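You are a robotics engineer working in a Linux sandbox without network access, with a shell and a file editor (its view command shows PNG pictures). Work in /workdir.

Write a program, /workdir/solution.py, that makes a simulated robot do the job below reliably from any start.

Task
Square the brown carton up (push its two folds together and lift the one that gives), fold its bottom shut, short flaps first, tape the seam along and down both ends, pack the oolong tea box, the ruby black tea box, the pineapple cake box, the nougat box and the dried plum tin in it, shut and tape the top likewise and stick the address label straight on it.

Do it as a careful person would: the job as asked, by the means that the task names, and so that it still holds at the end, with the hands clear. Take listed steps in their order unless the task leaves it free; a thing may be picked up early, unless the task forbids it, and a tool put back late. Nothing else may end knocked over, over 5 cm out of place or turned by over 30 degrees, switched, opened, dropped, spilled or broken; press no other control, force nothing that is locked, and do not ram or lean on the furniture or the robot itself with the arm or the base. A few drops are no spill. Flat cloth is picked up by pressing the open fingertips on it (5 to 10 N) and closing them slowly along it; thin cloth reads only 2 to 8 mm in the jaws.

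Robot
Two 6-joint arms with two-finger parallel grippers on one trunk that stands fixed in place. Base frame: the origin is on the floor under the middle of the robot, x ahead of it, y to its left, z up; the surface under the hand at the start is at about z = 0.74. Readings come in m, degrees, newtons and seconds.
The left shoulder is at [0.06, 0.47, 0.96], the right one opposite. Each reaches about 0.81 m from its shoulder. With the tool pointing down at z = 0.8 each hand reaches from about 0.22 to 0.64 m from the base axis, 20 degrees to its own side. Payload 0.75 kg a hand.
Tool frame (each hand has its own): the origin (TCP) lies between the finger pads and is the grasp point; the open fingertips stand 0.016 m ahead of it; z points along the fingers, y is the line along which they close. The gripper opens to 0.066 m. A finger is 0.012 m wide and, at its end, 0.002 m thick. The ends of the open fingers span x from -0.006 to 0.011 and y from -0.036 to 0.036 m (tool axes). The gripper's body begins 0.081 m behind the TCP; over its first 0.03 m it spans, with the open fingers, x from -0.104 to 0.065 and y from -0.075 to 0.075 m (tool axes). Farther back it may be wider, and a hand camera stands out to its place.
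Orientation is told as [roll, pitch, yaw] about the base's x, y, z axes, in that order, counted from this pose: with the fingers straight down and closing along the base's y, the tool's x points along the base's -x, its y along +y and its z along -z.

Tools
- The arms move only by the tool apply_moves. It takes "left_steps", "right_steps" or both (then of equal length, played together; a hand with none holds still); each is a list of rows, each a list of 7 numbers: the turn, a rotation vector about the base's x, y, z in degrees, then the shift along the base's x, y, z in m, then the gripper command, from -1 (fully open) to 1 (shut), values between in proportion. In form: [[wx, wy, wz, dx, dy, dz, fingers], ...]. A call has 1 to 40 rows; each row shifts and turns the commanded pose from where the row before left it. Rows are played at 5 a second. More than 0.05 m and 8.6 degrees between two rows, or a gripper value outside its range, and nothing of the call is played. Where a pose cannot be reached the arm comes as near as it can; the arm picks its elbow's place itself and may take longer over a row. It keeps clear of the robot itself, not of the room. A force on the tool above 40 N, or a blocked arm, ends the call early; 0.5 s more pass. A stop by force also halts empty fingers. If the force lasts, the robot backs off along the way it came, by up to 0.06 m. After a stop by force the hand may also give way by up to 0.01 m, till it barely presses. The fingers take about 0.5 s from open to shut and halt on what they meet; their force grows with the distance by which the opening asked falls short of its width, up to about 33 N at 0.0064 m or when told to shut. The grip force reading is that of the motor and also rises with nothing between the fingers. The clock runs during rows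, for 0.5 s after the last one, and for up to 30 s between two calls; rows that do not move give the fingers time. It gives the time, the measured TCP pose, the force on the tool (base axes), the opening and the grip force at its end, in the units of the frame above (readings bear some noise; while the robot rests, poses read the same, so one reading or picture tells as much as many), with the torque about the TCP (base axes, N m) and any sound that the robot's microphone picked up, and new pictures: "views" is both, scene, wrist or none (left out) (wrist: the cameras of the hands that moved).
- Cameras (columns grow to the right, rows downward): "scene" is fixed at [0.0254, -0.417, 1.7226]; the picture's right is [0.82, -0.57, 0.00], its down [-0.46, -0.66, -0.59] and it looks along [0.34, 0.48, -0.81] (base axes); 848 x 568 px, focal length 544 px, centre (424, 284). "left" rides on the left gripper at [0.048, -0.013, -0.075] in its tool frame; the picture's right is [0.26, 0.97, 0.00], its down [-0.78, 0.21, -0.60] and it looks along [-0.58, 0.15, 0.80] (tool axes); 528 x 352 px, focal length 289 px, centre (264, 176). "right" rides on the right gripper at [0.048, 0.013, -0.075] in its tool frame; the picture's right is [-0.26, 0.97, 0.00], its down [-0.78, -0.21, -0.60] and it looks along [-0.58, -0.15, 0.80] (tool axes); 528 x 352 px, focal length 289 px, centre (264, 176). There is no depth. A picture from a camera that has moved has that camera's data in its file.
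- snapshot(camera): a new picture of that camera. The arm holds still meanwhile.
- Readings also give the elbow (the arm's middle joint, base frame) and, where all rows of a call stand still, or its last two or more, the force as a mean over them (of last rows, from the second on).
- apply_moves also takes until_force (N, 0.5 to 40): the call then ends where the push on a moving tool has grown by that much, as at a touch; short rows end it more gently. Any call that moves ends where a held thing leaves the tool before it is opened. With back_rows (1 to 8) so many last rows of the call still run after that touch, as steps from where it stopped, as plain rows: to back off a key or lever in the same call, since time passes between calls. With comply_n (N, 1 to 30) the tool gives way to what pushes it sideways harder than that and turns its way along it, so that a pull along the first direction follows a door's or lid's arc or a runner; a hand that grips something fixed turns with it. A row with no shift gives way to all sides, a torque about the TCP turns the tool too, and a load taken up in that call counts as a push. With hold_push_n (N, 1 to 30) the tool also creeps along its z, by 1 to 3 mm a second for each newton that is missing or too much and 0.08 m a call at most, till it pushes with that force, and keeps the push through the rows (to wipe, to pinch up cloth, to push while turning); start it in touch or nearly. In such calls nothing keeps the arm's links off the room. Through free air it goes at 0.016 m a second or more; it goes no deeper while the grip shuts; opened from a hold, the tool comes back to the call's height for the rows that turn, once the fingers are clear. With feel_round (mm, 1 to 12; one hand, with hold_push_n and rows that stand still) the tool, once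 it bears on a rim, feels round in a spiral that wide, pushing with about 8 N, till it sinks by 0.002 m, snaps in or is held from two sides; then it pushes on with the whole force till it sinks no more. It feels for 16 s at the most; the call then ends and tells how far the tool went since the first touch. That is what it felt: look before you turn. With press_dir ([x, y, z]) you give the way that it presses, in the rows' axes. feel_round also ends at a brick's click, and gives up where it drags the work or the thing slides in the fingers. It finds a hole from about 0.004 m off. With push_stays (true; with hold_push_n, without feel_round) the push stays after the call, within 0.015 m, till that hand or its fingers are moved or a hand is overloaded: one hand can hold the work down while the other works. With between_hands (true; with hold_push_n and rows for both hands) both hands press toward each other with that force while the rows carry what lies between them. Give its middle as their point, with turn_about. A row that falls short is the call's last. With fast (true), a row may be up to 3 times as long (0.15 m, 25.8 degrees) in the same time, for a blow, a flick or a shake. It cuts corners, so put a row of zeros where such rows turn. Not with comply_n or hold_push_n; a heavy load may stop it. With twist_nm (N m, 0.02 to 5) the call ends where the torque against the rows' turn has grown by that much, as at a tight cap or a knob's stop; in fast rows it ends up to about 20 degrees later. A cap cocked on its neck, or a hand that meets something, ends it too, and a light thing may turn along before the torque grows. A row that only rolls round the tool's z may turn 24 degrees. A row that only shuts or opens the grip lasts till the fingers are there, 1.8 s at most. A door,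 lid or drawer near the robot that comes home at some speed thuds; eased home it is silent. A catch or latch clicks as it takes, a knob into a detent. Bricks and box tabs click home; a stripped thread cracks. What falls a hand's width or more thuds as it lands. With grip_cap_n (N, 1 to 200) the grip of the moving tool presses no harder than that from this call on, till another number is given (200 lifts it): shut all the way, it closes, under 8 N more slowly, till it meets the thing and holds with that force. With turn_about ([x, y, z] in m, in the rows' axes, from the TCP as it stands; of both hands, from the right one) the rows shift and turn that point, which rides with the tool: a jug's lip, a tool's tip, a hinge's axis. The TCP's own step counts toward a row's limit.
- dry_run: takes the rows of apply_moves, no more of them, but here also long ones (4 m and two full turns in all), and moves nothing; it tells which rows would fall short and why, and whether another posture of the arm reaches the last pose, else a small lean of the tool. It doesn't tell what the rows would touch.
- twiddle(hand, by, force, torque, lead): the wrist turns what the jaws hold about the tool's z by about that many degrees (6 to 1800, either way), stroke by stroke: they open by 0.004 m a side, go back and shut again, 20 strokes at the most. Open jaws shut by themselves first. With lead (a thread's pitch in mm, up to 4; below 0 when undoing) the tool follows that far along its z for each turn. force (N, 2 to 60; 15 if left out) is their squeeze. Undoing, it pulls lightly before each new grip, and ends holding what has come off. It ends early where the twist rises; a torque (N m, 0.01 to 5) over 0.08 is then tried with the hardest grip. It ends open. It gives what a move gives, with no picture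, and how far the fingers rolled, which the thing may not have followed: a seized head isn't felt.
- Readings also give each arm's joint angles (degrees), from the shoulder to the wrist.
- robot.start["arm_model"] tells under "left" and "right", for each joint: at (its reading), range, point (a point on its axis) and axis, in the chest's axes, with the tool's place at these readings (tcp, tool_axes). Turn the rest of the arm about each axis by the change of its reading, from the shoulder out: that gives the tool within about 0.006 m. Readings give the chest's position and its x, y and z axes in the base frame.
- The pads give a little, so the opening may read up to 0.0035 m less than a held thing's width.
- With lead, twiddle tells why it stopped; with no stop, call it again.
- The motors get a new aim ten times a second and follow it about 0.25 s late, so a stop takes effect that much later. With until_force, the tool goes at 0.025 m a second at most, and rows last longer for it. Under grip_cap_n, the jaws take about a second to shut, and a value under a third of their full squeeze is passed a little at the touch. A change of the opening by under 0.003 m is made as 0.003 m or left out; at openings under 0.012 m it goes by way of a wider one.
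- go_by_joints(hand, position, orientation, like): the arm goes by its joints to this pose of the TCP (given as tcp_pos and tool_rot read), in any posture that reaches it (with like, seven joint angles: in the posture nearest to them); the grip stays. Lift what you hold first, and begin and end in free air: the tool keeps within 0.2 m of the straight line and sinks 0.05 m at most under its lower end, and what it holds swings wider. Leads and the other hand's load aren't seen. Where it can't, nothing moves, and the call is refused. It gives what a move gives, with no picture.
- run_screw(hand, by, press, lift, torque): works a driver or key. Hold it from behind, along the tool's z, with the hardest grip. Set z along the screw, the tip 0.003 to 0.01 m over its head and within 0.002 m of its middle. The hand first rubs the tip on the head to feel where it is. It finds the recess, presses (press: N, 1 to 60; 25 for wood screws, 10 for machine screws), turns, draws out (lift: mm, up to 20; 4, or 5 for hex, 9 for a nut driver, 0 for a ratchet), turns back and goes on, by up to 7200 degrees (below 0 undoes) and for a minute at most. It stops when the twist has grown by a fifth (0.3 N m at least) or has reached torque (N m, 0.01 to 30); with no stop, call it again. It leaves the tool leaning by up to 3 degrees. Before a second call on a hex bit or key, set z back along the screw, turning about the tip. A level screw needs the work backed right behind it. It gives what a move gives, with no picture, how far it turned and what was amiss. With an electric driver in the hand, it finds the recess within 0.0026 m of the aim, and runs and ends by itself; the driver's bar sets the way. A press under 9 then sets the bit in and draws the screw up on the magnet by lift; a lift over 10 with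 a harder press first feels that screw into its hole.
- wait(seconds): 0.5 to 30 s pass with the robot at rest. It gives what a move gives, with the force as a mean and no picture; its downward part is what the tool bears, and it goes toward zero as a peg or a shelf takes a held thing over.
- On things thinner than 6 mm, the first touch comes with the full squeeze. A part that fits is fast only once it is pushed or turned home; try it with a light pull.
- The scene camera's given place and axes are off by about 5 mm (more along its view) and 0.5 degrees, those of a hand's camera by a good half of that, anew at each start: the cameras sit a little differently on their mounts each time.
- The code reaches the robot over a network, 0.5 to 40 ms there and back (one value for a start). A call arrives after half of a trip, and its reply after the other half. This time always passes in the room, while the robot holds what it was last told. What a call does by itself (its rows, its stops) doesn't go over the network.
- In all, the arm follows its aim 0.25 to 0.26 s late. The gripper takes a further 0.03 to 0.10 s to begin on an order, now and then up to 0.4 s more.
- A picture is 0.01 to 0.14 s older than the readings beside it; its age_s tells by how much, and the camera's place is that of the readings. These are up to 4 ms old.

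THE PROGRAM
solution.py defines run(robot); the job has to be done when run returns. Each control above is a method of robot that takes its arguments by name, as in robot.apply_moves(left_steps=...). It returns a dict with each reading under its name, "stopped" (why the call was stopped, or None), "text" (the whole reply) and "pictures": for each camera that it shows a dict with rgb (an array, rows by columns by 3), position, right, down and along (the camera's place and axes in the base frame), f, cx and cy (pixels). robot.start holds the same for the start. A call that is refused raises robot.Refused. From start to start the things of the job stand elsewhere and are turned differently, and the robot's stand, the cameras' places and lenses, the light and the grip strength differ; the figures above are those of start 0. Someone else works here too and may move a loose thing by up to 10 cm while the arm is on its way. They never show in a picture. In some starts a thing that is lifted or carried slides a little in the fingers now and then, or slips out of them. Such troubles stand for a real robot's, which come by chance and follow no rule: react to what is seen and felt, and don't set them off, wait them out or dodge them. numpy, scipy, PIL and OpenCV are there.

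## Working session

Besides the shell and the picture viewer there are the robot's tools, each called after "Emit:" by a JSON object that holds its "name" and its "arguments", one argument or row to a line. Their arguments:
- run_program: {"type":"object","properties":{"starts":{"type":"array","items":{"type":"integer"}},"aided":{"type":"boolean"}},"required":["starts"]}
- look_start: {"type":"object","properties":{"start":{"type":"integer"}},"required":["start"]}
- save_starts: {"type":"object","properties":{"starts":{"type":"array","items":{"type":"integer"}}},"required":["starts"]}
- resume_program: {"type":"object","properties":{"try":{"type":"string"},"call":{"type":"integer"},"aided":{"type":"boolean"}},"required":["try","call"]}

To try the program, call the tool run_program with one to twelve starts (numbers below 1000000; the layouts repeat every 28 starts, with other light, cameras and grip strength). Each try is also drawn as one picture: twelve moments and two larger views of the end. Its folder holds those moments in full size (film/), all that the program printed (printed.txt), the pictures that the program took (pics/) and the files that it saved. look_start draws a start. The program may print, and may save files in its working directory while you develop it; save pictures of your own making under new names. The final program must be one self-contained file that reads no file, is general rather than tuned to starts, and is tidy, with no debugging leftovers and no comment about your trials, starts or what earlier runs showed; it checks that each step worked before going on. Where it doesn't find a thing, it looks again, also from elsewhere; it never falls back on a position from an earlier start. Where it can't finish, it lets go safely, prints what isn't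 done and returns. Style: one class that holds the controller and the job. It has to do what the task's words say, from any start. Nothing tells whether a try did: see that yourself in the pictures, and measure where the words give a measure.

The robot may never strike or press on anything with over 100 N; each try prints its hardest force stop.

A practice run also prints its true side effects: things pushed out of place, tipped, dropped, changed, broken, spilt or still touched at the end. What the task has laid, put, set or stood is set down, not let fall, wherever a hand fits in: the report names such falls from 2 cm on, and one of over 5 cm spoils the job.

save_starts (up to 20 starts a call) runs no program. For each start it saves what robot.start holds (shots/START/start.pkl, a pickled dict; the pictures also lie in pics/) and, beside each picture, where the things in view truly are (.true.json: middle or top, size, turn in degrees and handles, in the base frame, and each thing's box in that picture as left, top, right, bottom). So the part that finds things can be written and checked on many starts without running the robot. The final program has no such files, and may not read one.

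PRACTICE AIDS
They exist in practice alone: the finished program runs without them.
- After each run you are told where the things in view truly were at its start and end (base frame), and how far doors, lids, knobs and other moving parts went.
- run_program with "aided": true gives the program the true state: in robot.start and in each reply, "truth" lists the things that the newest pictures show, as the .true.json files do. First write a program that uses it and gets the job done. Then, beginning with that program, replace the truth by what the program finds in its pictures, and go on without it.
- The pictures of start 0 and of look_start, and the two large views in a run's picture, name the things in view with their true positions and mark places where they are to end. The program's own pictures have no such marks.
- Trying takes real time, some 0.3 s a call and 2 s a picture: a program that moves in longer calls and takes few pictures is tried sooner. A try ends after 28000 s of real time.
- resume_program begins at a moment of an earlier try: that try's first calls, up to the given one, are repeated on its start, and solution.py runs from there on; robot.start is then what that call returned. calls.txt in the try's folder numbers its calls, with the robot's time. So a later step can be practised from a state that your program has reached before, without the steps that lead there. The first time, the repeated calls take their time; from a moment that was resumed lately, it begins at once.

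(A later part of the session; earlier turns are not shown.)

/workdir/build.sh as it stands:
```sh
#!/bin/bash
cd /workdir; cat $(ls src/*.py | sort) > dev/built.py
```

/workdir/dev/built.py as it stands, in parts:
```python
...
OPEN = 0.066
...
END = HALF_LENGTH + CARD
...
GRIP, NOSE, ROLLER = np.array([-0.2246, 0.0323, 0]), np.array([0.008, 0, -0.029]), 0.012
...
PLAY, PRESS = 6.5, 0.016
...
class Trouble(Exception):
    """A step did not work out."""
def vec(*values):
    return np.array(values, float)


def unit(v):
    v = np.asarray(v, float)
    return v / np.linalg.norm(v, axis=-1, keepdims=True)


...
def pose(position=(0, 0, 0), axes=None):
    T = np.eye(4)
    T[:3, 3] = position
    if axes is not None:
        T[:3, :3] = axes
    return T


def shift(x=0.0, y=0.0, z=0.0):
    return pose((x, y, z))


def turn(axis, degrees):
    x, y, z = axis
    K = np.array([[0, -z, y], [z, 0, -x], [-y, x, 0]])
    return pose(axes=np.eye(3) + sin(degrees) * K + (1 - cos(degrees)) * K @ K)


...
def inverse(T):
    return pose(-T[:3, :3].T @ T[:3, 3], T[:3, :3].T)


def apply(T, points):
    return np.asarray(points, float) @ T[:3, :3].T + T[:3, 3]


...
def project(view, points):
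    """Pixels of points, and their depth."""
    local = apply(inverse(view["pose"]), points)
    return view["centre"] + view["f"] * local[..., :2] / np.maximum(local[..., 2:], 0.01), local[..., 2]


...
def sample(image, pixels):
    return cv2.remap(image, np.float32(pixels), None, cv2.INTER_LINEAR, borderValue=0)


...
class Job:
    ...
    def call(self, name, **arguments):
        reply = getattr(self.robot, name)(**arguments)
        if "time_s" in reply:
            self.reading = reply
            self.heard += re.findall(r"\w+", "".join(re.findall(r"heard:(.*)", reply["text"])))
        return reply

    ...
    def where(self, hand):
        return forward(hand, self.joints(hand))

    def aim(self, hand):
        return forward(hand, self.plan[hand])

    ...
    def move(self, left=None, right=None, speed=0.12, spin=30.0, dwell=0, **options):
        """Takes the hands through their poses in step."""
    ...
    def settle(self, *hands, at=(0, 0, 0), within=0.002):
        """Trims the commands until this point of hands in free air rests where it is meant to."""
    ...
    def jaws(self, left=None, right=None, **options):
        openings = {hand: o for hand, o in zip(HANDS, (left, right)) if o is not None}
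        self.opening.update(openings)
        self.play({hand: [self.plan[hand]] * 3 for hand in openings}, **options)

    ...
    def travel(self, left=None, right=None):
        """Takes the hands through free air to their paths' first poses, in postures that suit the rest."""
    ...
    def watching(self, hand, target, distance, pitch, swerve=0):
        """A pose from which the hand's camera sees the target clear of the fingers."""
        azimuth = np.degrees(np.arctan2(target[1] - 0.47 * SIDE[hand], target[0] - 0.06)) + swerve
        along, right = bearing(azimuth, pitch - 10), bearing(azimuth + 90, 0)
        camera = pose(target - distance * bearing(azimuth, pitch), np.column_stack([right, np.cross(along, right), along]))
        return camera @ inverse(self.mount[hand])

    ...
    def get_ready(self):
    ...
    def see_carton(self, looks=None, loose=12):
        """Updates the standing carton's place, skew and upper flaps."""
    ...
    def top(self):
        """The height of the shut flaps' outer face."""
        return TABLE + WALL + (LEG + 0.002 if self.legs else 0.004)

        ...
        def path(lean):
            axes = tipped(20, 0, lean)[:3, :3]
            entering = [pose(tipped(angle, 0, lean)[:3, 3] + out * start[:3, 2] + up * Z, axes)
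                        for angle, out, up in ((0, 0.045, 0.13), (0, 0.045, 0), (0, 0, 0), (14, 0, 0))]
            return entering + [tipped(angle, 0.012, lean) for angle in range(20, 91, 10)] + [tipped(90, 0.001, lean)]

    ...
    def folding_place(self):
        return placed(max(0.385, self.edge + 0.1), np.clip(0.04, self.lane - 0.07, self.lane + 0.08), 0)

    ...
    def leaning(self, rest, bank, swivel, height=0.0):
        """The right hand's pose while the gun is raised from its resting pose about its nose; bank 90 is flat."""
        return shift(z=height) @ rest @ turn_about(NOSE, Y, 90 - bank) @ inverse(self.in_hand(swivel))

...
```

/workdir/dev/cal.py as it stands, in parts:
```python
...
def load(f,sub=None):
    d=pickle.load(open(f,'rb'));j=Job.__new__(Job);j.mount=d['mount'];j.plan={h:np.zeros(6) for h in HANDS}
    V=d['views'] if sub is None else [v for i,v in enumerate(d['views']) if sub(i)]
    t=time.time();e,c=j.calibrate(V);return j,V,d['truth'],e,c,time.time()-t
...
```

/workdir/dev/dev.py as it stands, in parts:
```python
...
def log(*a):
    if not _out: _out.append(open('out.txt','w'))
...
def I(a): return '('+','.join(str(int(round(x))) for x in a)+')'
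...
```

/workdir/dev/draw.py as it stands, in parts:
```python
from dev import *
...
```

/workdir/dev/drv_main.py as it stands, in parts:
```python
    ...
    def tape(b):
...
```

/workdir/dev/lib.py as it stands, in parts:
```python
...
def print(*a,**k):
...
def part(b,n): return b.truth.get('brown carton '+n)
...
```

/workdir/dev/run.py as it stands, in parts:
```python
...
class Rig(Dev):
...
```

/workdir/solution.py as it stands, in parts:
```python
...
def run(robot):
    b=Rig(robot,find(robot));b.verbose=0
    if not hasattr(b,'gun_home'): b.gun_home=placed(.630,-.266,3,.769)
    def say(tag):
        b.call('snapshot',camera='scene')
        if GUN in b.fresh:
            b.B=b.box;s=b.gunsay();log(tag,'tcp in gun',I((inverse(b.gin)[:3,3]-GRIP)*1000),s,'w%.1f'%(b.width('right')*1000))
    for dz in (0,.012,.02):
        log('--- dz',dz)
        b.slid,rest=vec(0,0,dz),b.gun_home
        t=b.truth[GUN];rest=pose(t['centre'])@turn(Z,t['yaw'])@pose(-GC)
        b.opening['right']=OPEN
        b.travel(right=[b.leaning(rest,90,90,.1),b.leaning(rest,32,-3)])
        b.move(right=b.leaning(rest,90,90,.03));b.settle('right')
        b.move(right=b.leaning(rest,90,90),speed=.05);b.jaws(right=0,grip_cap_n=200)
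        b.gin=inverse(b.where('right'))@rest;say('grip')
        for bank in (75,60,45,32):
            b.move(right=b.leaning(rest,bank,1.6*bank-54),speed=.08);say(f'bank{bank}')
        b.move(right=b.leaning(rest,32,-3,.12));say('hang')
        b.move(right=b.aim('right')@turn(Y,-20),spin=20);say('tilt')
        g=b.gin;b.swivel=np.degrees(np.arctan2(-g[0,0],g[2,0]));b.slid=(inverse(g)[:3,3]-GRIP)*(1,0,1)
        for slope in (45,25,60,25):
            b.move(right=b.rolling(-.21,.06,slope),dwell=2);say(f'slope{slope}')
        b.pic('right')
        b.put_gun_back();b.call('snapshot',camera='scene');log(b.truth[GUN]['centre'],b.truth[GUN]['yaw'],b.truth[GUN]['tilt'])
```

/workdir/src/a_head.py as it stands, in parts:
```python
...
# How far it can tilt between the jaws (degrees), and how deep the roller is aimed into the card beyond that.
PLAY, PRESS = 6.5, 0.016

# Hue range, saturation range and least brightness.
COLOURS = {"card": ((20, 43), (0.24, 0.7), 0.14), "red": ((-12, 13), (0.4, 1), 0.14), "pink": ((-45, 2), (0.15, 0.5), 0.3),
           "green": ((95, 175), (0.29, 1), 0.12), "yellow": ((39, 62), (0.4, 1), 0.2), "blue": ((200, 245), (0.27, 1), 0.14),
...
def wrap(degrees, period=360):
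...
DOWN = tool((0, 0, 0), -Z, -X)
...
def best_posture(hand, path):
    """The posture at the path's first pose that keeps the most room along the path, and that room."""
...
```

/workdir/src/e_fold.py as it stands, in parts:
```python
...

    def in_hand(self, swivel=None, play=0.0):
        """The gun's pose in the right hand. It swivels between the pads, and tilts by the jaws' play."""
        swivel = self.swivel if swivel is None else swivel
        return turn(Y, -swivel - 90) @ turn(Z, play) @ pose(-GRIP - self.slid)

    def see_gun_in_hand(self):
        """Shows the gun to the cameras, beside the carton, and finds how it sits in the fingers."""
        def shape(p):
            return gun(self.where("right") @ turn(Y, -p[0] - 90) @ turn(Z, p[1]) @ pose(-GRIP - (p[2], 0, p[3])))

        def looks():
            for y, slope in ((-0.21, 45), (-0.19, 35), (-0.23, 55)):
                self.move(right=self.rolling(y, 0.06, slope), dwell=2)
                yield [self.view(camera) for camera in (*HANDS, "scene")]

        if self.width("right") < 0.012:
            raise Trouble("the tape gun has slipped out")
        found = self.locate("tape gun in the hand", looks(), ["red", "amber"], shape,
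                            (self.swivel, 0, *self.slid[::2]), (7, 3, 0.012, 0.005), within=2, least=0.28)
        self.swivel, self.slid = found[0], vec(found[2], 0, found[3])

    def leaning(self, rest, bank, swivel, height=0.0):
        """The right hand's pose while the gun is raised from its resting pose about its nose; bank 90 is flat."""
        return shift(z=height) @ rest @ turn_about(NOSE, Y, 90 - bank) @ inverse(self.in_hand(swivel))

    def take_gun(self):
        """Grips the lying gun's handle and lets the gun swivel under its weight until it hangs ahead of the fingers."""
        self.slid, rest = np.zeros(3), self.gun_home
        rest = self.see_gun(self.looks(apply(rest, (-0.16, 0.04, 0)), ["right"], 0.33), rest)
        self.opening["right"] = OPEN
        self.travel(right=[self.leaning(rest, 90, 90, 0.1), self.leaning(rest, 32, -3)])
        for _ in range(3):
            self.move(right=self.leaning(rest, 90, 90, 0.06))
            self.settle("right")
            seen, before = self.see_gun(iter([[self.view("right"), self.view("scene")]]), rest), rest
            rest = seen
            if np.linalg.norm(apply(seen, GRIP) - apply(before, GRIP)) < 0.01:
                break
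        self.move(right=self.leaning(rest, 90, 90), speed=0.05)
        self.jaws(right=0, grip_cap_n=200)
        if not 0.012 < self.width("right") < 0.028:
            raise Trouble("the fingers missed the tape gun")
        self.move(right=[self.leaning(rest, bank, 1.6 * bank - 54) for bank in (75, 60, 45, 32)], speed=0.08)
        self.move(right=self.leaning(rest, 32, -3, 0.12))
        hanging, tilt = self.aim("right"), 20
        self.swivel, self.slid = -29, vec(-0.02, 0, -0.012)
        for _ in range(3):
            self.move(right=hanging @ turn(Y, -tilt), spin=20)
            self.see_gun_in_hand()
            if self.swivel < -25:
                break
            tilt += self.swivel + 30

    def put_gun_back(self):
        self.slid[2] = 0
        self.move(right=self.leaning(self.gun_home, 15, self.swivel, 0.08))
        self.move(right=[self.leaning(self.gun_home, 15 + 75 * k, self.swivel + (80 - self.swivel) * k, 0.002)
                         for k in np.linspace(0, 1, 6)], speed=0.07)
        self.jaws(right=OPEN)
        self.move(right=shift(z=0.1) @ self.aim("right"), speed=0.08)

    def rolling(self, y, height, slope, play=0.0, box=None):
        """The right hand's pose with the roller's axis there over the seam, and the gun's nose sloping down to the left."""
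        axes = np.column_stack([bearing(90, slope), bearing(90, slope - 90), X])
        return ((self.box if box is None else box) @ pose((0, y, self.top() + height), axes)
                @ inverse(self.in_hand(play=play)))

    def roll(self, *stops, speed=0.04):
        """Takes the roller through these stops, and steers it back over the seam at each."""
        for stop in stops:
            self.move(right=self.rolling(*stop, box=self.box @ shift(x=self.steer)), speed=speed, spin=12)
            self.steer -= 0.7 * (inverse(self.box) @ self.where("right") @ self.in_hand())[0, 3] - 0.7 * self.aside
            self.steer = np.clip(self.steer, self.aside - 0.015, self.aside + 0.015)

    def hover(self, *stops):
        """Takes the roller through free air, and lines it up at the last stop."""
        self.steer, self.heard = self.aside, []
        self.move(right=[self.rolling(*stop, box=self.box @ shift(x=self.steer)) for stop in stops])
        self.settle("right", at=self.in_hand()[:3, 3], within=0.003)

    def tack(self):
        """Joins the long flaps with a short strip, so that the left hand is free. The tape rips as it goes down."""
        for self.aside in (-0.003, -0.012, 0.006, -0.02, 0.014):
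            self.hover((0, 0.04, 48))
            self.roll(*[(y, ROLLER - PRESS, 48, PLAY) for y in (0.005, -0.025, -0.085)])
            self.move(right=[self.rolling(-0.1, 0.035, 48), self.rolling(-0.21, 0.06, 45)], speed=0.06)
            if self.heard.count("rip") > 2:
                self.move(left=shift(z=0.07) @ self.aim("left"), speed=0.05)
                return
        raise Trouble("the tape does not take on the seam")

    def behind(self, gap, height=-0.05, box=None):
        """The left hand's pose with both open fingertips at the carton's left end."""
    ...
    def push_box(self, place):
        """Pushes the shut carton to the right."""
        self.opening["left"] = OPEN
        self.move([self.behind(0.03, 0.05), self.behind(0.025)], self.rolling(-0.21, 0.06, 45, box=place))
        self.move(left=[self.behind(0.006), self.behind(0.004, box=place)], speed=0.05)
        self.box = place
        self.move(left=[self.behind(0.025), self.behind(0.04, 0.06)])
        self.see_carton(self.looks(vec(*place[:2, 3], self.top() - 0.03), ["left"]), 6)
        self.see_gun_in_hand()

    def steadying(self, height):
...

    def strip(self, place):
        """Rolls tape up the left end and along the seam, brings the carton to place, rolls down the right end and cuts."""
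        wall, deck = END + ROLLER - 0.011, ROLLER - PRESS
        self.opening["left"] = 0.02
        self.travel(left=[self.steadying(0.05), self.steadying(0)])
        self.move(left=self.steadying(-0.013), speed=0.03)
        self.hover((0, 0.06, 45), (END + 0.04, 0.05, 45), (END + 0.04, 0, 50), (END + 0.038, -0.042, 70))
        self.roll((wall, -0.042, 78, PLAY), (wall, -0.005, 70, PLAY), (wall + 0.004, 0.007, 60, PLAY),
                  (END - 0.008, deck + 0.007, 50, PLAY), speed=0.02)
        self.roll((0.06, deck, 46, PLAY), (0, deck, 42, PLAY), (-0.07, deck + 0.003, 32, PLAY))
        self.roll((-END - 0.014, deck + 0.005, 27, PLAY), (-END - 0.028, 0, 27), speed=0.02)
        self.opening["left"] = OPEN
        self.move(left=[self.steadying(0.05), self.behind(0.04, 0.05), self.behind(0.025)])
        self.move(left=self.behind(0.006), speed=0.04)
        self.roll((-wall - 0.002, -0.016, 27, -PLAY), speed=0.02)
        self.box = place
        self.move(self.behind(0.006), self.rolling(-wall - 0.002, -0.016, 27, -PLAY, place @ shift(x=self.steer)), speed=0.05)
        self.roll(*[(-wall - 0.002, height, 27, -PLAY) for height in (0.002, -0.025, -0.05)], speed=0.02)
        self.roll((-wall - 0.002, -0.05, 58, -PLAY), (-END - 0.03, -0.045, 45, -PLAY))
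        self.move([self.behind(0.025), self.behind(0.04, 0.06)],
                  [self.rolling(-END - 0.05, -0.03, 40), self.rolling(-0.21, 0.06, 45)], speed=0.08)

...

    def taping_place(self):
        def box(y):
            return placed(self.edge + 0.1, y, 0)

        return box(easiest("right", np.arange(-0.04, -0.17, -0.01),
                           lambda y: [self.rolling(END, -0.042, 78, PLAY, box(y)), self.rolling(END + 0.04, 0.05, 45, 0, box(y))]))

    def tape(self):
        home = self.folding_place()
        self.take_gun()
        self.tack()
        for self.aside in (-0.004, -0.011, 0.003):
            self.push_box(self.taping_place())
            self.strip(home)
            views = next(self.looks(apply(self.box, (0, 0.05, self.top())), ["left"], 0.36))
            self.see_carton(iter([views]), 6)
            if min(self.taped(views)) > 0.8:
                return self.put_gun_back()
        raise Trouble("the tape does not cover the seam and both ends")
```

```bash
cd /workdir; python3 - <<'P'
import sys;sys.path.insert(0,'dev')
from draw import *
for run in ('081','078'):
  import glob
  for f in sorted(glob.glob(f'runs/{run}*/taped*.pkl')):
    t=pickle.load(open(f,'rb'));print(f)
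    down, along = np.arange(0.006, 0.057, 0.007), np.linspace(-0.104, 0.104, 7)
    for normal, line in ((Y, END * Y - down[:, None] * Z), (Z, along[:, None] * Y), (-Y, -END * Y - down[:, None] * Z)):
        points = apply(t['box'] @ shift(z=.9185), line[:, None] + vec(-0.012, 0.012, -0.045, 0.045)[:, None] * X)
        for v in t['views']:
            c=unit(v["pose"][:3, 3] - points[0, 0]) @ t['box'][:3, :3] @ normal
            if c>.15:
                rgb=sample(cv2.GaussianBlur(np.float32(v['rgb']),(0,0),1),project(v,points)[0])+1
                rg=np.log(rgb[...,0]/rgb[...,1]);rb=np.log(rgb[...,0]/rgb[...,2])
                print(normal,v['camera'],'%.2f'%c,'rg',I(100*(rg[:,:2].min(1)-rg[:,2:].mean(1))),'rb',I(100*(rb[:,:2].min(1)-rb[:,2:].mean(1))),I(rgb[2,0]),I(rgb[2,2]))
P
python3 - <<'P'
s=open('/workdir/solution.py').read()
s=s.replace("for dz in (0,.012,.02):","for dz,cap in ((.011,20),(.011,14),(.014,17)):")
s=s.replace("b.move(right=b.leaning(rest,32,-3,.12));say('hang')","b.jaws(right=0,grip_cap_n=cap);log(b.reading['right_grasp_force']);b.move(right=b.leaning(rest,32,-3,.12));say('hang')")
s=s.replace("say('tilt')","say('tilt');b.jaws(right=0,grip_cap_n=200);log(b.reading['right_grasp_force'])").replace("say(f'bank{bank}')","pass").replace("(45,25,60,25)","(45,25)")
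open('/workdir/solution.py','w').write(s)
P
```

```text
runs/081_start0/taped1.pkl
[0. 1. 0.] left 0.26 rg (6,4,5,2,3,2,2,2) rb (12,11,11,9,9,8,6,7) (147,120,75) (126,108,76)
[0. 0. 1.] left 0.66 rg (31,20,19,18,17,13,8) rb (82,72,69,62,52,31,12) (216,151,67) (211,179,131)
[0. 0. 1.] scene 0.85 rg (12,13,13,15,16,17,19) rb (29,30,32,40,47,57,66) (208,139,76) (198,154,105)
[-0. -1. -0.] scene 0.38 rg (0,0,-2,0,1,1,0,-2) rb (-2,-3,-2,0,0,-1,-1,-1) (109,87,55) (111,86,54)
runs/078_start0/taped1.pkl
[0. 1. 0.] left 0.26 rg (0,-1,-1,-1,0,0,-1,-1) rb (-1,-1,0,1,-1,-2,-1,-1) (126,108,76) (124,105,74)
[0. 0. 1.] left 0.66 rg (0,1,-1,18,0,0,0) rb (1,1,-1,63,-1,-1,-1) (206,176,131) (206,175,129)
[0. 0. 1.] scene 0.85 rg (-1,1,-1,14,0,0,0) rb (-4,3,-1,37,-1,-1,-2) (203,160,111) (201,157,109)
[-0. -1. -0.] scene 0.38 rg (-1,-1,-1,-1,0,0,-1,-1) rb (-1,-2,0,-1,0,-1,-2,-1) (113,89,56) (113,89,56)
runs/078_start0/taped2.pkl
[0. 1. 0.] left 0.25 rg (1,0,0,-1,0,0,0,-1) rb (2,0,1,-1,1,0,-1,0) (129,111,78) (127,110,77)
[0. 0. 1.] left 0.67 rg (2,0,0,18,0,0,6) rb (3,0,-1,62,0,-1,7) (219,187,139) (217,185,137)
[0. 0. 1.] scene 0.85 rg (0,0,0,14,0,0,21) rb (0,0,0,38,0,0,68) (205,160,111) (202,157,110)
[-0. -1. -0.] scene 0.38 rg (8,10,9,8,9,8,7,6) rb (20,23,23,22,23,19,19,15) (120,85,45) (114,89,57)
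runs/078_start0/taped3.pkl
[0. 1. 0.] left 0.25 rg (1,1,1,0,-1,-1,-1,0) rb (3,1,0,0,-1,0,-1,0) (137,118,83) (134,116,82)
[0. 0. 1.] left 0.67 rg (4,0,0,17,-1,12,7) rb (5,0,-1,61,-1,31,11) (229,196,146) (229,195,145)
[0. 0. 1.] scene 0.85 rg (-1,0,0,14,0,18,22) rb (0,0,-1,38,0,56,70) (203,158,110) (203,158,110)
[-0. -1. -0.] scene 0.39 rg (6,8,9,9,8,8,7,5) rb (20,21,21,21,21,21,18,16) (120,85,45) (113,89,56)
```

Emit:
{"name": "resume_program", "arguments": {
  "try": "081_start0",
  "call": 157,
  "aided": true
}}

```text
start 0: the program ran to its end; ended at 327 s after 78 calls; force stops 0; side effects: parcel back bottom is still touched; parcel front bottom is still touched; picture: runs/083_start0/film.png
truly, at the start (base frame, m): brown carton middle [0.47, 0.155, 0.742], turned -90.0 degrees; oolong tea box middle [0.555, 0.452, 0.766], turned -92.0 degrees; brown carton inside top [0.425, 0.155, 0.818], turned -90.0 degrees; ruby black tea box middle [0.551, 0.358, 0.766], turned -92.0 degrees; pineapple cake box middle [0.442, 0.456, 0.764], turned -92.0 degrees; nougat box middle [0.438, 0.362, 0.764], turned -92.0 degrees; dried plum tin middle [0.343, 0.413, 0.766], turned -92.0 degrees; address label middle [0.419, -0.387, 0.815], turned -91.0 degrees; label feeder middle [0.445, -0.388, 0.777], turned -91.0 degrees; white parts board middle [0.455, 0.409, 0.743], turned -92.0 degrees; brown carton left bottom flap middle [0.385, 0.19, 0.748], turned to 0.0 degrees (shut 90.0, open 0.0); brown carton front bottom flap middle [0.381, 0.155, 0.742], turned to 0.0 degrees (shut 90.0, open 0.0); brown carton left wall middle [0.47, 0.19, 0.748], turned to 2.0 degrees (shut 90.0, open 0.0); red tape gun middle [0.492, -0.218, 0.769], turned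 3.0 degrees; brown carton left top flap middle [0.555, 0.19, 0.748], turned to 0.0 degrees (shut 90.0, open 0.0); brown carton front top flap middle [0.559, 0.155, 0.742], turned to 0.0 degrees (shut 90.0, open 0.0)
truly, at the end (base frame, m): brown carton middle [0.31, 0.016, 0.866], turned -86.0 degrees; oolong tea box middle [0.555, 0.452, 0.766], turned -92.0 degrees; brown carton inside top [0.387, 0.021, 0.911], turned -86.0 degrees; ruby black tea box middle [0.551, 0.358, 0.766], turned -92.0 degrees; pineapple cake box middle [0.442, 0.456, 0.764], turned -92.0 degrees; nougat box middle [0.438, 0.362, 0.764], turned -92.0 degrees; dried plum tin middle [0.343, 0.413, 0.766], turned -92.0 degrees; address label middle [0.419, -0.387, 0.815], turned -91.0 degrees; brown carton left bottom flap middle [0.382, 0.096, 0.913], turned to 90.0 degrees (shut 90.0, open 0.0); brown carton left wall middle [0.379, 0.134, 0.866], turned to 91.1 degrees (shut 90.0, open 0.0); brown carton back bottom flap middle [0.425, 0.027, 0.917], turned to 90.3 degrees (shut 90.0, open 0.0); brown carton front bottom flap middle [0.348, 0.018, 0.917], turned to 90.3 degrees (shut 90.0, open 0.0); brown carton back wall middle [0.463, 0.03, 0.866], turned to 88.9 degrees (shut 90.0, open 0.0); brown carton right bottom flap middle [0.391, -0.051, 0.913], turned to 90.0 degrees (shut 90.0, open 0.0); red tape gun middle [0.477, -0.22, 0.769], turned 4.0 degrees; brown carton right wall middle [0.395, -0.089, 0.866], turned to 91.1 degrees (shut 90.0, open 0.0)
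truly, parts that move: brown carton left bottom flap turns from 90 (shut) to 0 (open) degrees: 0 at the start, 0 to 90 on the way, 90 at the end; brown carton front bottom flap turns from 90 (shut) to 0 (open) degrees: 0 at the start, 0 to 90.3 on the way, 90.3 at the end; brown carton left wall turns from 90 (shut) to 0 (open) degrees: 2 at the start, 2 to 91.2 on the way, 91.1 at the end; brown carton left top flap turns from 90 (shut) to 0 (open) degrees: 0 at the start, 0 to 0 on the way, 0 at the end; brown carton front top flap turns from 90 (shut) to 0 (open) degrees: 0 at the start, 0 to 1.4 on the way, 1.4 at the end; brown carton back bottom flap turns from 90 (shut) to 0 (open) degrees: 90.3 at the start, 90.3 to 90.3 on the way, 90.3 at the end; brown carton back wall turns from 90 (shut) to 0 (open) degrees: 88.8 at the start, 88.8 to 88.9 on the way, 88.9 at the end; brown carton right bottom flap turns from 90 (shut) to 0 (open) degrees: 90 at the start, 90 to 90 on the way, 90 at the end
/workdir/dev/dev.py:81: RuntimeWarning: invalid value encountered in arcsin
  return f"GUN {I(L[:3,3]*1000)} phi={np.degrees(np.arctan2(-L[2,0],L[1,0])):.0f} bank={np.degrees(np.arcsin(L[2,2])):.0f} skew={np.degrees(np.arcsin(-L[1,2])):.0f} | b={np.degrees(np.arctan2(-Gi[0,0],Gi[2,0])):.0f} p={np.degrees(np.arcsin(Gi[1,0])):.1f} in{I(Gi[:3,3]*1000)}"
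```

```bash
cd /workdir; ./show.sh 200 150 650 450 3 520
```

```text
runs/083_start0
--- dz 0.011
grip tcp in gun (1,-2,9) GUN (228,-300,769) phi=-180 bank=90 skew=-0 | b=90 p=-1.0 in(-223,-34,9) w21.8
20.1
hang tcp in gun (-15,-2,-2) GUN (274,-254,859) phi=85 bank=13 skew=-66 | b=-10 p=6.0 in(15,15,241) w21.8
tilt tcp in gun (-15,-2,-4) GUN (278,-288,862) phi=91 bank=21 skew=-37 | b=-27 p=1.1 in(91,-17,223) w21.8
32.4
slope45 tcp in gun (-17,-2,-4) GUN (-26,-223,971) phi=48 bank=-4 skew=-5 | b=-34 p=-1.5 in(131,-37,202) w21.8
slope25 tcp in gun (-17,-1,-4) GUN (-25,-222,972) phi=27 bank=-2 skew=-6 | b=-34 p=-1.3 in(132,-36,202) w21.8
[0.475, -0.22, 0.769] 4.0 0
--- dz 0.011
grip tcp in gun (-1,-1,10) GUN (212,-298,769) phi=-180 bank=nan skew=-0 | b=90 p=-0.2 in(-225,-32,8) w21.8
13.4
hang tcp in gun (-16,0,-1) GUN (209,-176,855) phi=73 bank=5 skew=-49 | b=-21 p=17.6 in(55,92,218) w21.8
tilt tcp in gun (-17,4,0) GUN (252,-188,865) phi=75 bank=0 skew=-57 | b=-32 p=15.1 in(95,81,210) w21.8
32.2
slope45 tcp in gun (-17,-2,4) GUN (-45,-137,1096) phi=25 bank=-6 skew=14 | b=-44 p=20.4 in(153,113,153) w21.8
slope25 tcp in gun (-17,-2,5) GUN (-35,-182,1119) phi=5 bank=-3 skew=9 | b=-42 p=20.9 in(144,115,160) w21.8
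[0.474, -0.219, 0.769] 4.0 0
--- dz 0.014
grip tcp in gun (1,-2,13) GUN (211,-298,769) phi=180 bank=90 skew=0 | b=90 p=-0.4 in(-223,-32,13) w21.8
17.1
hang tcp in gun (-15,-4,-2) GUN (251,-242,861) phi=83 bank=11 skew=-74 | b=-12 p=7.6 in(23,26,238) w21.8
tilt tcp in gun (-15,-2,-2) GUN (263,-280,863) phi=89 bank=19 skew=-44 | b=-28 p=2.6 in(94,-10,222) w21.8
31.9
slope45 tcp in gun (-16,-1,-1) GUN (-26,-221,973) phi=47 bank=-5 skew=-5 | b=-36 p=-0.7 in(141,-34,195) w21.8
slope25 tcp in gun (-17,-1,-1) GUN (-28,-221,974) phi=27 bank=-2 skew=-6 | b=-36 p=-1.0 in(140,-36,197) w21.8
[0.477, -0.22, 0.769] 4.0 0
/workdir/dev/dev.py:81: RuntimeWarning: invalid value encountered in arcsin
  return f"GUN {I(L[:3,3]*1000)} phi={np.degrees(np.arctan2(-L[2,0],L[1,0])):.0f} bank={np.degrees(np.arcsin(L[2,2])):.0f} skew={np.degrees(np.arcsin(-L[1,2])):.0f} | b={np.degrees(np.arctan2(-Gi[0,0],Gi[2,0])):.0f} p={np.degrees(np.arcsin(Gi[1,0])):.1f} in{I(Gi[:3,3]*1000)}"
```

```bash
cd /workdir; python3 - <<'P'
s=open('src/e_fold.py').read()
def rep(a,b):
    global s
    assert a in s,a
    s=s.replace(a,b)
rep('''    def in_hand(self, swivel=None, play=0.0):
        """The gun's pose in the right hand. It swivels between the pads, and tilts by the jaws' play."""
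        swivel = self.swivel if swivel is None else swivel
        return turn(Y, -swivel - 90) @ turn(Z, play) @ pose(-GRIP - self.slid)
''','''    def in_hand(self, swivel=None, play=None):
        """The gun's pose in the right hand. It swivels between the pads, and tilts by the jaws' play."""
        swivel, play = self.swivel if swivel is None else swivel, self.droop if play is None else play
        return turn(Y, -swivel - 90) @ turn(Z, play) @ pose(-GRIP - self.slid)
''')
rep('''(self.swivel, 0, *self.slid[::2]), (7, 3, 0.012, 0.005), within=2, least=0.28)
        self.swivel, self.slid = found[0], vec(found[2], 0, found[3])''','''(self.swivel, self.droop, *self.slid[::2]), (7, 4, 0.012, 0.005), within=2, least=0.28)
        self.swivel, self.droop, self.slid = found[0], found[1], vec(found[2], 0, found[3])''')
rep("inverse(self.in_hand(swivel))","inverse(self.in_hand(swivel, 0))")
rep("self.slid, rest = np.zeros(3), self.gun_home","self.slid, self.droop, rest = 0.011 * Z, 0.0, self.gun_home")
rep('''self.aim("right"), 20
        self.swivel, self.slid = -29, vec(-0.02, 0, -0.012)''','''self.aim("right"), 28
        self.swivel, self.slid = -30, vec(-0.016, 0, -0.003)''')
rep("        self.slid[2] = 0\n","        self.slid[2] = 0.011\n")
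rep("def rolling(self, y, height, slope, play=0.0, box=None):","def rolling(self, y, height, slope, play=None, box=None):")
rep("self.rolling(END + 0.04, 0.05, 45, 0, box(y))","self.rolling(END + 0.04, 0.05, 45, box=box(y))")
a=s.index("    def strip(self, place):");b=s.index("    def taping_place")
s=s[:a]+'''    def strip(self, place, whole):
        """Rolls tape up the left end and along the seam, or only along its last part. Then brings the carton to place,
        rolls down the right end and cuts."""
        wall, deck = END + ROLLER - 0.011, ROLLER - PRESS
        self.opening["left"] = 0.02
        self.travel(left=[self.steadying(0.05), self.steadying(0)])
        self.move(left=self.steadying(-0.013), speed=0.03)
        if whole:
            self.hover((0, 0.06, 45), (END + 0.04, 0.05, 45), (END + 0.04, 0, 50), (END + 0.038, -0.042, 70))
            self.roll((wall, -0.042, 78, PLAY), (wall, -0.005, 70, PLAY), (wall + 0.004, 0.007, 60, PLAY),
                      (END - 0.008, deck + 0.007, 50, PLAY), speed=0.02)
            self.roll((0.06, deck, 46, PLAY))
        else:
            self.hover((0, 0.04, 42))
        self.roll((0, deck, 42, PLAY), (-0.07, deck + 0.003, 32, PLAY))
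        self.roll((-END - 0.014, deck + 0.005, 27, PLAY), (-END - 0.028, 0, 27), speed=0.02)
        self.opening["left"] = OPEN
        self.move(left=[self.steadying(0.05), self.behind(0.04, 0.05), self.behind(0.025)])
        self.move(left=self.behind(0), speed=0.04)
        self.roll((-wall, -0.016, 27, -PLAY), speed=0.02)
        self.box, self.heard = place, []
        self.move(self.behind(0), self.rolling(-wall, -0.016, 27, -PLAY, place @ shift(x=self.steer)), speed=0.05)
        for deeper in (0, 0.004, 0.008):
            self.roll(*[(deeper - wall, height, 27, -PLAY) for height in (0.002, -0.025, -0.05)], speed=0.02)
            if "rip" in self.heard:
                break
        self.roll((-wall - 0.002, -0.05, 58, -PLAY), (-END - 0.03, -0.045, 45, -PLAY))
        self.move([self.behind(0.025), self.behind(0.04, 0.06)],
                  [self.rolling(-END - 0.05, -0.03, 40), self.rolling(-0.21, 0.06, 45)], speed=0.08)

    def taped(self, views):
        """The shares of the left end's first 36 mm, of the seam, and of the right end's on which the views show tape."""
        down, along = np.arange(0.006, 0.037, 0.005), np.linspace(-0.104, 0.104, 27)
        shares = []
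        for normal, line in ((Y, END * Y - down[:, None] * Z), (Z, along[:, None] * Y), (-Y, -END * Y - down[:, None] * Z)):
            points = apply(self.box @ shift(z=self.top()), line[:, None] + vec(-0.012, 0.012, -0.045, 0.045)[:, None] * X)
            seen = np.zeros(len(line), bool)
            for view in views:
                if unit(view["pose"][:3, 3] - points[0, 0]) @ self.box[:3, :3] @ normal > 0.15:
                    rgb = sample(cv2.GaussianBlur(np.float32(view["rgb"]), (0, 0), 1), project(view, points)[0]) + 1
                    warmth = np.log(rgb[..., 0] / rgb[..., 2])
                    seen |= (warmth[:, :2].min(1) - warmth[:, 2:].max(1) > 0.055) & (warmth[:, 2:].max(1) > 0.25)
            shares.append(seen.mean())
        return shares

'''+s[b:]
a=s.index("    def tape(self):")
s=s[:a]+'''    def tape(self):
        home, done = self.folding_place(), np.zeros(3, bool)
        self.take_gun()
        self.tack()
        for self.aside in (-0.004, -0.004, -0.012, 0.004):
            whole = not done[:2].all()
            if whole:
                self.push_box(self.taping_place())
            self.see_gun_in_hand()
            self.strip(home, whole)
            views = next(self.looks(apply(self.box, (0, 0.05, self.top())), ["left"], 0.36))
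            self.see_carton(iter([views]), 6)
            self.move(left=self.watching("left", apply(self.box, (0, END, self.top() - 0.02)), 0.27, 38))
            done |= np.array(self.taped([*views, self.view("left")])) > 0.8
            if done.all():
                return self.put_gun_back()
        raise Trouble("the tape does not cover the seam and both ends")

'''
rep('''["left"]), 6)
        self.see_gun_in_hand()
''','''["left"]), 6)
''')
open('src/e_fold.py','w').write(s)
P
./build.sh; cp dev/drv_main.py solution.py; python3 dev/sim.py
```

```text
0 (0.47, 0.155, 0) 334s 127 calls {} [] 0 swings 
1 (0.42, 0.205, 0) 339s 131 calls {} [] 0 swings 
2 (0.47, 0.205, 1) 335s 127 calls {} [] 0 swings 
3 (0.52, 0.155, 0) 338s 128 calls {} [] 2 swings 
4 (0.52, 0.155, 1) 338s 128 calls {} [] 2 swings 
5 (0.42, 0.055, 1) 332s 127 calls {} [] 0 swings 
6 (0.47, 0.005, 0) 331s 127 calls {} [] 0 swings 
7 (0.47, 0.005, 1) 330s 127 calls {} [] 0 swings 
8 (0.42, 0.105, 0) 334s 127 calls {} [] 0 swings 
```

Emit:
{"name": "resume_program", "arguments": {
  "try": "081_start0",
  "call": 157,
  "aided": true
}}

```text
start 0: the program ran to its end; ended at 363 s after 120 calls; force stops 0; side effects: none; picture: runs/084_start0/film.png
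truly, at the start (base frame, m): brown carton middle [0.47, 0.155, 0.742], turned -90.0 degrees; oolong tea box middle [0.555, 0.452, 0.766], turned -92.0 degrees; brown carton inside top [0.425, 0.155, 0.818], turned -90.0 degrees; ruby black tea box middle [0.551, 0.358, 0.766], turned -92.0 degrees; pineapple cake box middle [0.442, 0.456, 0.764], turned -92.0 degrees; nougat box middle [0.438, 0.362, 0.764], turned -92.0 degrees; dried plum tin middle [0.343, 0.413, 0.766], turned -92.0 degrees; address label middle [0.419, -0.387, 0.815], turned -91.0 degrees; label feeder middle [0.445, -0.388, 0.777], turned -91.0 degrees; white parts board middle [0.455, 0.409, 0.743], turned -92.0 degrees; brown carton left bottom flap middle [0.385, 0.19, 0.748], turned to 0.0 degrees (shut 90.0, open 0.0); brown carton front bottom flap middle [0.381, 0.155, 0.742], turned to 0.0 degrees (shut 90.0, open 0.0); brown carton left wall middle [0.47, 0.19, 0.748], turned to 2.0 degrees (shut 90.0, open 0.0); red tape gun middle [0.492, -0.218, 0.769], turned 3.0 degrees; brown carton left top flap middle [0.555, 0.19, 0.748], turned to 0.0 degrees (shut 90.0, open 0.0); brown carton front top flap middle [0.559, 0.155, 0.742], turned to 0.0 degrees (shut 90.0, open 0.0)
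truly, at the end (base frame, m): brown carton middle [0.295, 0.044, 0.866], turned -92.0 degrees; oolong tea box middle [0.555, 0.452, 0.766], turned -92.0 degrees; brown carton inside top [0.372, 0.041, 0.911], turned -92.0 degrees; ruby black tea box middle [0.551, 0.358, 0.766], turned -92.0 degrees; pineapple cake box middle [0.442, 0.456, 0.764], turned -92.0 degrees; nougat box middle [0.438, 0.362, 0.764], turned -92.0 degrees; dried plum tin middle [0.343, 0.413, 0.766], turned -92.0 degrees; address label middle [0.419, -0.387, 0.815], turned -91.0 degrees; label feeder middle [0.445, -0.388, 0.777], turned -91.0 degrees; white parts board middle [0.455, 0.409, 0.743], turned -92.0 degrees; brown carton left wall middle [0.377, 0.154, 0.866], turned to 91.2 degrees (shut 90.0, open 0.0); brown carton left bottom flap middle [0.376, 0.116, 0.913], turned to 90.0 degrees (shut 90.0, open 0.0); brown carton left top flap middle [0.377, 0.154, 0.782], turned to 0.0 degrees (shut 90.0, open 0.0); red tape gun middle [0.481, -0.224, 0.769], turned 6.0 degrees; brown carton right wall middle [0.368, -0.069, 0.866], turned to 91.2 degrees (shut 90.0, open 0.0); brown carton front bottom flap middle [0.334, 0.042, 0.917], turned to 90.3 degrees (shut 90.0, open 0.0)
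truly, parts that move: brown carton left bottom flap turns from 90 (shut) to 0 (open) degrees: 0 at the start, 0 to 90 on the way, 90 at the end; brown carton front bottom flap turns from 90 (shut) to 0 (open) degrees: 0 at the start, 0 to 90.3 on the way, 90.3 at the end; brown carton left wall turns from 90 (shut) to 0 (open) degrees: 2 at the start, 2 to 91.2 on the way, 91.2 at the end; brown carton left top flap turns from 90 (shut) to 0 (open) degrees: 0 at the start, 0 to 0 on the way, 0 at the end; brown carton front top flap turns from 90 (shut) to 0 (open) degrees: 0 at the start, -0.3 to 1.4 on the way, 1 at the end; brown carton back bottom flap turns from 90 (shut) to 0 (open) degrees: 90.3 at the start, 90.2 to 90.3 on the way, 90.2 at the end; brown carton back wall turns from 90 (shut) to 0 (open) degrees: 88.8 at the start, 88.8 to 88.8 on the way, 88.8 at the end; brown carton right bottom flap turns from 90 (shut) to 0 (open) degrees: 90 at the start, 90 to 90 on the way, 90 at the end
```

```bash
cd /workdir; CW=170 ./show.sh 200 150 650 450 2 600
```

```text
runs/084_start0
   fit1 red n2 (408,-243,3) q0.63 sd(1,0,0)
       carton(310,16,866,-86,90) Kbf=90 fbf=90 lbf=90 rbf=90 
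[163] 226s take_gun r:(405,-241,837) e(-4,2,-3) r(-1,0,0) F(1,1,2) w66 
   fit2 red n2 (404,-242,2) q0.45 sd(1,0,0)
[170] 230s take_gun r:(402,-244,777) e(-2,-2,-3) r(0,1,0) F(1,1,2) w66 
[173] 235s take_gun r:(548,-242,950) e(1,-5,-8) r(-1,1,-1) F(-6,-3,-3) w22 
[175] 237s take_gun r:(551,-241,1065) e(4,-4,-13) r(-1,2,0) F(1,0,-7) w22 
[177] 239s take_gun r:(552,-239,1066) e(5,-2,-13) r(-1,1,-1) F(6,5,-4) w22 
[179] 243s looks r:(413,-344,1170) e(7,-5,-2) r(-1,0,0) F(2,1,-7) w22 
   fit3 red n3 (-32,0,-20,-5) q0.52 sd(0,0,0,0)
   in hand (126,-32,210)
       GUN (-3,-218,966) phi=47 bank=-1 skew=-2 | b=-32 p=-1.1 in(129,-35,214)
[185] 246s hover r:(394,-121,1157) e(5,2,-5) r(-2,0,0) F(-3,-4,-7) w22 
       GUN (-1,-9,944) phi=51 bank=-0 skew=0 | b=-32 p=-1.2 in(132,-35,211)
  [189] !! heard: rip
[189] 249s roll r:(386,-119,1136) e(-2,-2,18) r(4,-1,-2) F(1,-1,9) w22 
       GUN (-2,2,930) phi=48 bank=1 skew=1 | b=-33 p=2.1 in(133,-21,212)
  [191] !! heard: rip
[191] 251s roll r:(384,-147,1134) e(-3,0,16) r(4,0,-1) F(2,4,4) w22 
       GUN (-6,-23,930) phi=48 bank=1 skew=2 | b=-32 p=3.1 in(130,-18,214)
  [193] !! heard: rip
[193] 253s roll r:(387,-206,1133) e(-5,1,15) r(4,0,-2) F(3,4,4) w22 
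       GUN (-4,-81,930) phi=47 bank=1 skew=2 | b=-32 p=3.3 in(130,-17,214)
  [195] !! heard: snap
[195] 256s tack r:(404,-344,1181) e(0,-2,6) r(1,-2,0) F(-3,2,-6) w22 
       GUN (5,-213,981) phi=46 bank=2 skew=1 | b=-32 p=-1.3 in(130,-36,213)
[197] 258s tack l:(387,93,991) e(-2,-4,1) r(0,0,-1) F(0,0,-3) w41 
       GUN (5,-213,981) phi=45 bank=2 skew=1 | b=-32 p=-1.0 in(130,-36,213)
[199] 261s push_box 
       GUN (-34,-341,983) phi=46 bank=4 skew=4 | b=-32 p=-1.1 in(128,-36,215)
[201] 265s push_box l:(360,16,878) e(-2,-3,-1) r(0,0,-2) F(-4,4,1) w66 
       carton(317,-110,866,-91,90) GUN (-14,-212,984) phi=46 bank=4 skew=-1 | b=-32 p=-1.1 in(128,-36,214)
[203] 267s push_box l:(362,53,991) e(0,-2,1) r(0,0,-1) F(-2,0,-3) w66 
       GUN (-14,-212,984) phi=46 bank=4 skew=-1 | b=-32 p=-1.1 in(128,-36,214)
   fit4 card n2 (396,-113,-1,93,91,92,95,90) q0.65 sd(0,1,0,1,2,3,6,6)
       GUN (-14,-212,984) phi=46 bank=4 skew=-1 | b=-32 p=-1.1 in(129,-37,214)
[209] 273s looks r:(383,-477,1182) e(-1,-3,8) r(0,-3,-1) F(-4,1,-7) w22 
       GUN (13,-213,982) phi=46 bank=3 skew=1 | b=-32 p=-0.8 in(129,-35,214)
   fit5 red n3 (-32,0,-23,-5) q0.49 sd(0,0,0,0)
       GUN (13,-213,982) phi=46 bank=3 skew=0 | b=-33 p=-0.8 in(129,-35,214)
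   in hand (127,-33,212)
       GUN (13,-213,982) phi=46 bank=3 skew=0 | b=-33 p=-0.8 in(129,-35,214)
[216] 280s strip l:(349,-48,939) e(2,-6,16) r(-1,-2,-1) F(-1,2,12) w20 
       carton(319,-110,866,-91,90) GUN (12,-215,982) phi=46 bank=3 skew=1 | b=-32 p=-1.1 in(129,-36,214)
[218] 285s hover r:(386,-16,1118) e(-2,0,-2) r(0,1,1) F(-4,-7,-9) w22 
       GUN (-16,149,868) phi=71 bank=-1 skew=-2 | b=-33 p=-1.8 in(135,-38,215)
  [221] !! heard: rip
[221] 287s roll r:(382,-13,1128) e(-6,6,3) r(2,1,0) F(-4,-5,-9) w23 
       GUN (-12,127,872) phi=77 bank=1 skew=-3 | b=-31 p=5.7 in(132,-6,221)
  [223] !! heard: rip, rip
[223] 290s roll r:(388,-45,1156) e(-6,8,-1) r(1,1,0) F(4,13,0) w23 
       GUN (-9,125,906) phi=70 bank=0 skew=-1 | b=-32 p=5.5 in(134,-7,220)
[225] 293s roll r:(392,-86,1157) e(-3,4,2) r(1,0,0) F(3,9,2) w23 
       GUN (-1,125,919) phi=60 bank=1 skew=-1 | b=-32 p=5.6 in(133,-7,221)
  [227] !! heard: rip
[227] 296s roll r:(386,-136,1139) e(-6,6,7) r(2,0,-1) F(3,8,2) w23 
       GUN (-2,119,923) phi=50 bank=2 skew=-1 | b=-32 p=5.2 in(132,-8,222)
  [229] !! heard: rip
[229] 299s roll r:(389,-201,1132) e(-2,1,18) r(3,0,-2) F(2,3,5) w23 
       GUN (6,72,930) phi=44 bank=2 skew=0 | b=-32 p=5.4 in(134,-8,222)
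  [231] !! heard: rip, rip
[231] 301s roll r:(380,-273,1120) e(-3,2,16) r(3,-1,-2) F(3,3,4) w23 
       GUN (1,15,930) phi=40 bank=2 skew=1 | b=-32 p=5.5 in(133,-8,222)
  [233] !! heard: rip, rip
[233] 305s roll r:(377,-376,1089) e(-1,-1,13) r(2,-1,-2) F(0,2,4) w23 
       GUN (4,-60,930) phi=31 bank=3 skew=2 | b=-32 p=5.3 in(131,-8,223)
  [235] !! heard: rip, rip
[235] 309s roll r:(372,-451,1070) e(-1,-5,10) r(-1,-2,-1) F(-1,2,-5) w22 
       GUN (3,-159,883) phi=39 bank=2 skew=3 | b=-31 p=-5.2 in(126,-53,221)
[237] 310s roll r:(370,-464,1066) e(-2,-4,7) r(-1,-2,-1) F(-1,1,-4) w22 
       GUN (1,-150,902) phi=33 bank=2 skew=3 | b=-31 p=-5.0 in(126,-53,222)
[239] 316s strip l:(396,36,880) e(-3,-1,0) r(0,0,-1) F(0,-1,2) w66 
       carton(317,-116,866,-91,90) GUN (3,-145,902) phi=33 bank=2 skew=3 | b=-31 p=-5.2 in(125,-54,223)
[241] 317s strip l:(395,11,878) e(-3,-1,-1) r(0,0,-1) F(-4,4,2) w66 
       GUN (2,-145,902) phi=33 bank=2 skew=2 | b=-31 p=-5.2 in(126,-54,222)
  [243] !! heard: rip
[243] 319s roll r:(374,-446,1050) e(1,-13,7) r(-3,-3,-2) F(-1,-8,-2) w23 
       carton(320,-109,867,-92,90) GUN (12,-125,896) phi=30 bank=3 skew=3 | b=-31 p=-6.5 in(126,-60,221)
[245] 323s strip 
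       carton(306,46,866,-92,90) GUN (13,-125,890) phi=30 bank=3 skew=1 | b=-31 p=-7.0 in(127,-62,219)
[247] 324s roll r:(366,-288,1066) e(3,-7,4) r(-3,-3,-1) F(1,-7,-6) w23 
       carton(302,46,876,-92,90) GUN (13,-122,911) phi=30 bank=2 skew=1 | b=-31 p=-7.0 in(128,-61,219)
[249] 326s roll r:(364,-288,1040) e(3,-8,5) r(-3,-3,-2) F(0,-9,0) w23 
       carton(300,47,866,-92,90) GUN (15,-124,884) phi=30 bank=3 skew=1 | b=-31 p=-6.9 in(128,-62,219)
  [251] !! heard: rip
[251] 328s roll r:(363,-289,1014) e(2,-8,5) r(-3,-3,-1) F(-1,-7,0) w23 
       GUN (12,-124,859) phi=30 bank=3 skew=1 | b=-31 p=-7.0 in(128,-62,219)
  [253] !! heard: snap
[253] 332s roll r:(364,-189,1102) e(2,-8,6) r(-2,-2,0) F(-1,-9,-4) w23 
       carton(296,48,866,-92,90) GUN (10,-132,863) phi=60 bank=3 skew=-3 | b=-32 p=-7.1 in(129,-61,217)
[255] 335s roll r:(365,-258,1075) e(0,-2,4) r(-1,-1,0) F(4,3,-4) w23 
       carton(295,44,866,-92,90) GUN (10,-141,869) phi=46 bank=1 skew=-0 | b=-31 p=-6.6 in(128,-59,218)
[257] 337s strip 
       GUN (31,-230,961) phi=52 bank=2 skew=-1 | b=-31 p=-6.8 in(127,-60,219)
   fit6 card n2 (373,37,-4,92,89,92,95,90) q0.60 sd(1,1,0,1,2,6,6,6)
       GUN (31,-228,963) phi=51 bank=2 skew=-1 | b=-31 p=-6.3 in(127,-58,220)
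[263] 344s tape l:(283,245,1025) e(3,-4,6) r(0,0,0) F(3,-4,2) w66 
       GUN (31,-229,963) phi=51 bank=2 skew=-1 | b=-31 p=-6.3 in(127,-58,219)
   taped [1. 1. 1.]
[266] 347s put_gun_back r:(605,-239,1079) e(-3,-4,2) r(0,0,0) F(-6,-4,-6) w22 
[268] 354s put_gun_back r:(381,-247,791) e(0,0,9) r(1,-1,0) F(-3,-2,0) w22 
[271] 358s put_gun_back r:(382,-246,889) e(1,1,7) r(1,-1,0) F(0,0,-4) w66 
SAVED taped call 272
SAVED ends call 277
```

View /workdir/v/m.png

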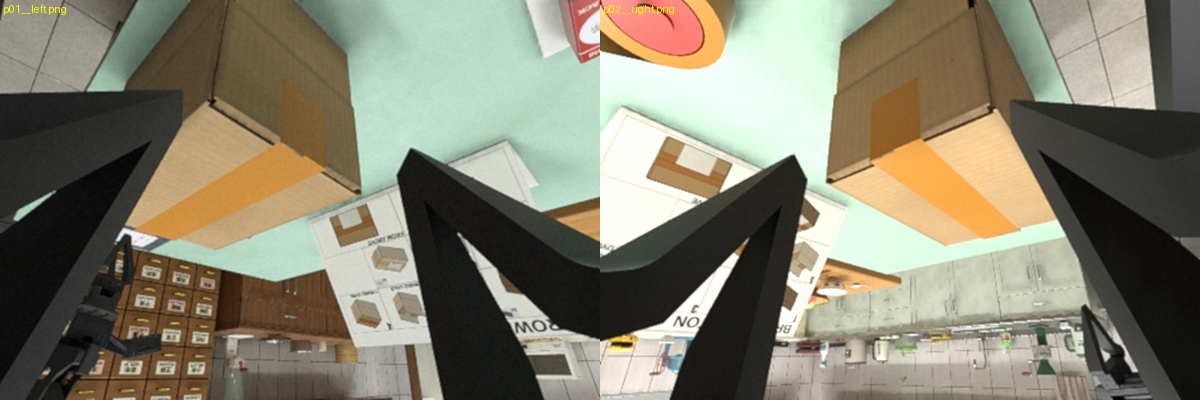

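```bash
cd /workdir; python3 - <<'P'
s=open('src/e_fold.py').read()
a=s.index("    def roll(self");b=s.index("    def tack(self")
s=s[:a]+'''    def roll(self, *stops, speed=0.04):
        """Takes the roller through these stops, and steers it back over the seam at each. The arm flexes with the slope."""
        for stop in stops:
            self.move(right=self.rolling(*stop, box=self.box @ shift(x=self.steer)), speed=speed, spin=12)
            off = (inverse(self.box) @ self.where("right") @ self.in_hand())[0, 3] - self.aside - FLEX * (stop[2] - 45)
            self.steer = np.clip(self.steer - 0.7 * off, self.aside - 0.02, self.aside + 0.02)

    def hover(self, *stops):
        """Takes the roller through free air, and lines it up at the last stop."""
        self.steer, self.heard = self.aside + FLEX * (stops[-1][2] - 45), []
        self.move(right=[self.rolling(*stop, box=self.box @ shift(x=self.steer)) for stop in stops])
        self.settle("right", at=self.in_hand()[:3, 3], within=0.003)

'''+s[b:]
open('src/e_fold.py','w').write(s)
s=open('src/a_head.py').read()
s=s.replace("PLAY, PRESS = 6.5, 0.016\n","PLAY, PRESS = 6.5, 0.016\n# How far the laden wrist lets the roller stray sideways, per degree of the gun's slope.\nFLEX = 0.0003\n")
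open('src/a_head.py','w').write(s)
P
./build.sh; cat > solution.py <<'P'
import sys; sys.path.insert(0,'/workdir/dev')
from run import *
NAMES=['oolong tea box','ruby black tea box','pineapple cake box','nougat box','dried plum tin']
def run(robot):
    b=Rig(robot);b.verbose=0;b.get_ready();D={}
    b.call('snapshot',camera='scene');T=dict(b.truth);mid=np.mean([T[n]['centre'] for n in NAMES],0)
    D['scene']=b.view('scene');D['truth']=T;D['box']=b.box
    def at(key,P):
        if best_posture('left',[P])[1]<2: log('no reach',key);return
        b.travel(left=[P]);b.jaws(left=OPEN);D[key]=b.view('left')
    for k,(p,s) in enumerate(((60,0),(70,35),(55,-30))): at(('all',k),b.watching('left',mid,.38,p,s))
    for n in NAMES:
        c=vec(*T[n]['centre'])
        for k,(p,s) in enumerate(((55,35),(70,-30))): at((n,k),b.watching('left',c,.24,p,s))
        at((n,2),pose(c)@turn(Z,wrap(T[n]['yaw']+90,180))@shift(z=.09)@turn(Y,-15)@DOWN)
    pickle.dump(D,open('goods.pkl','wb'))
P
```

```text
(no output)
```

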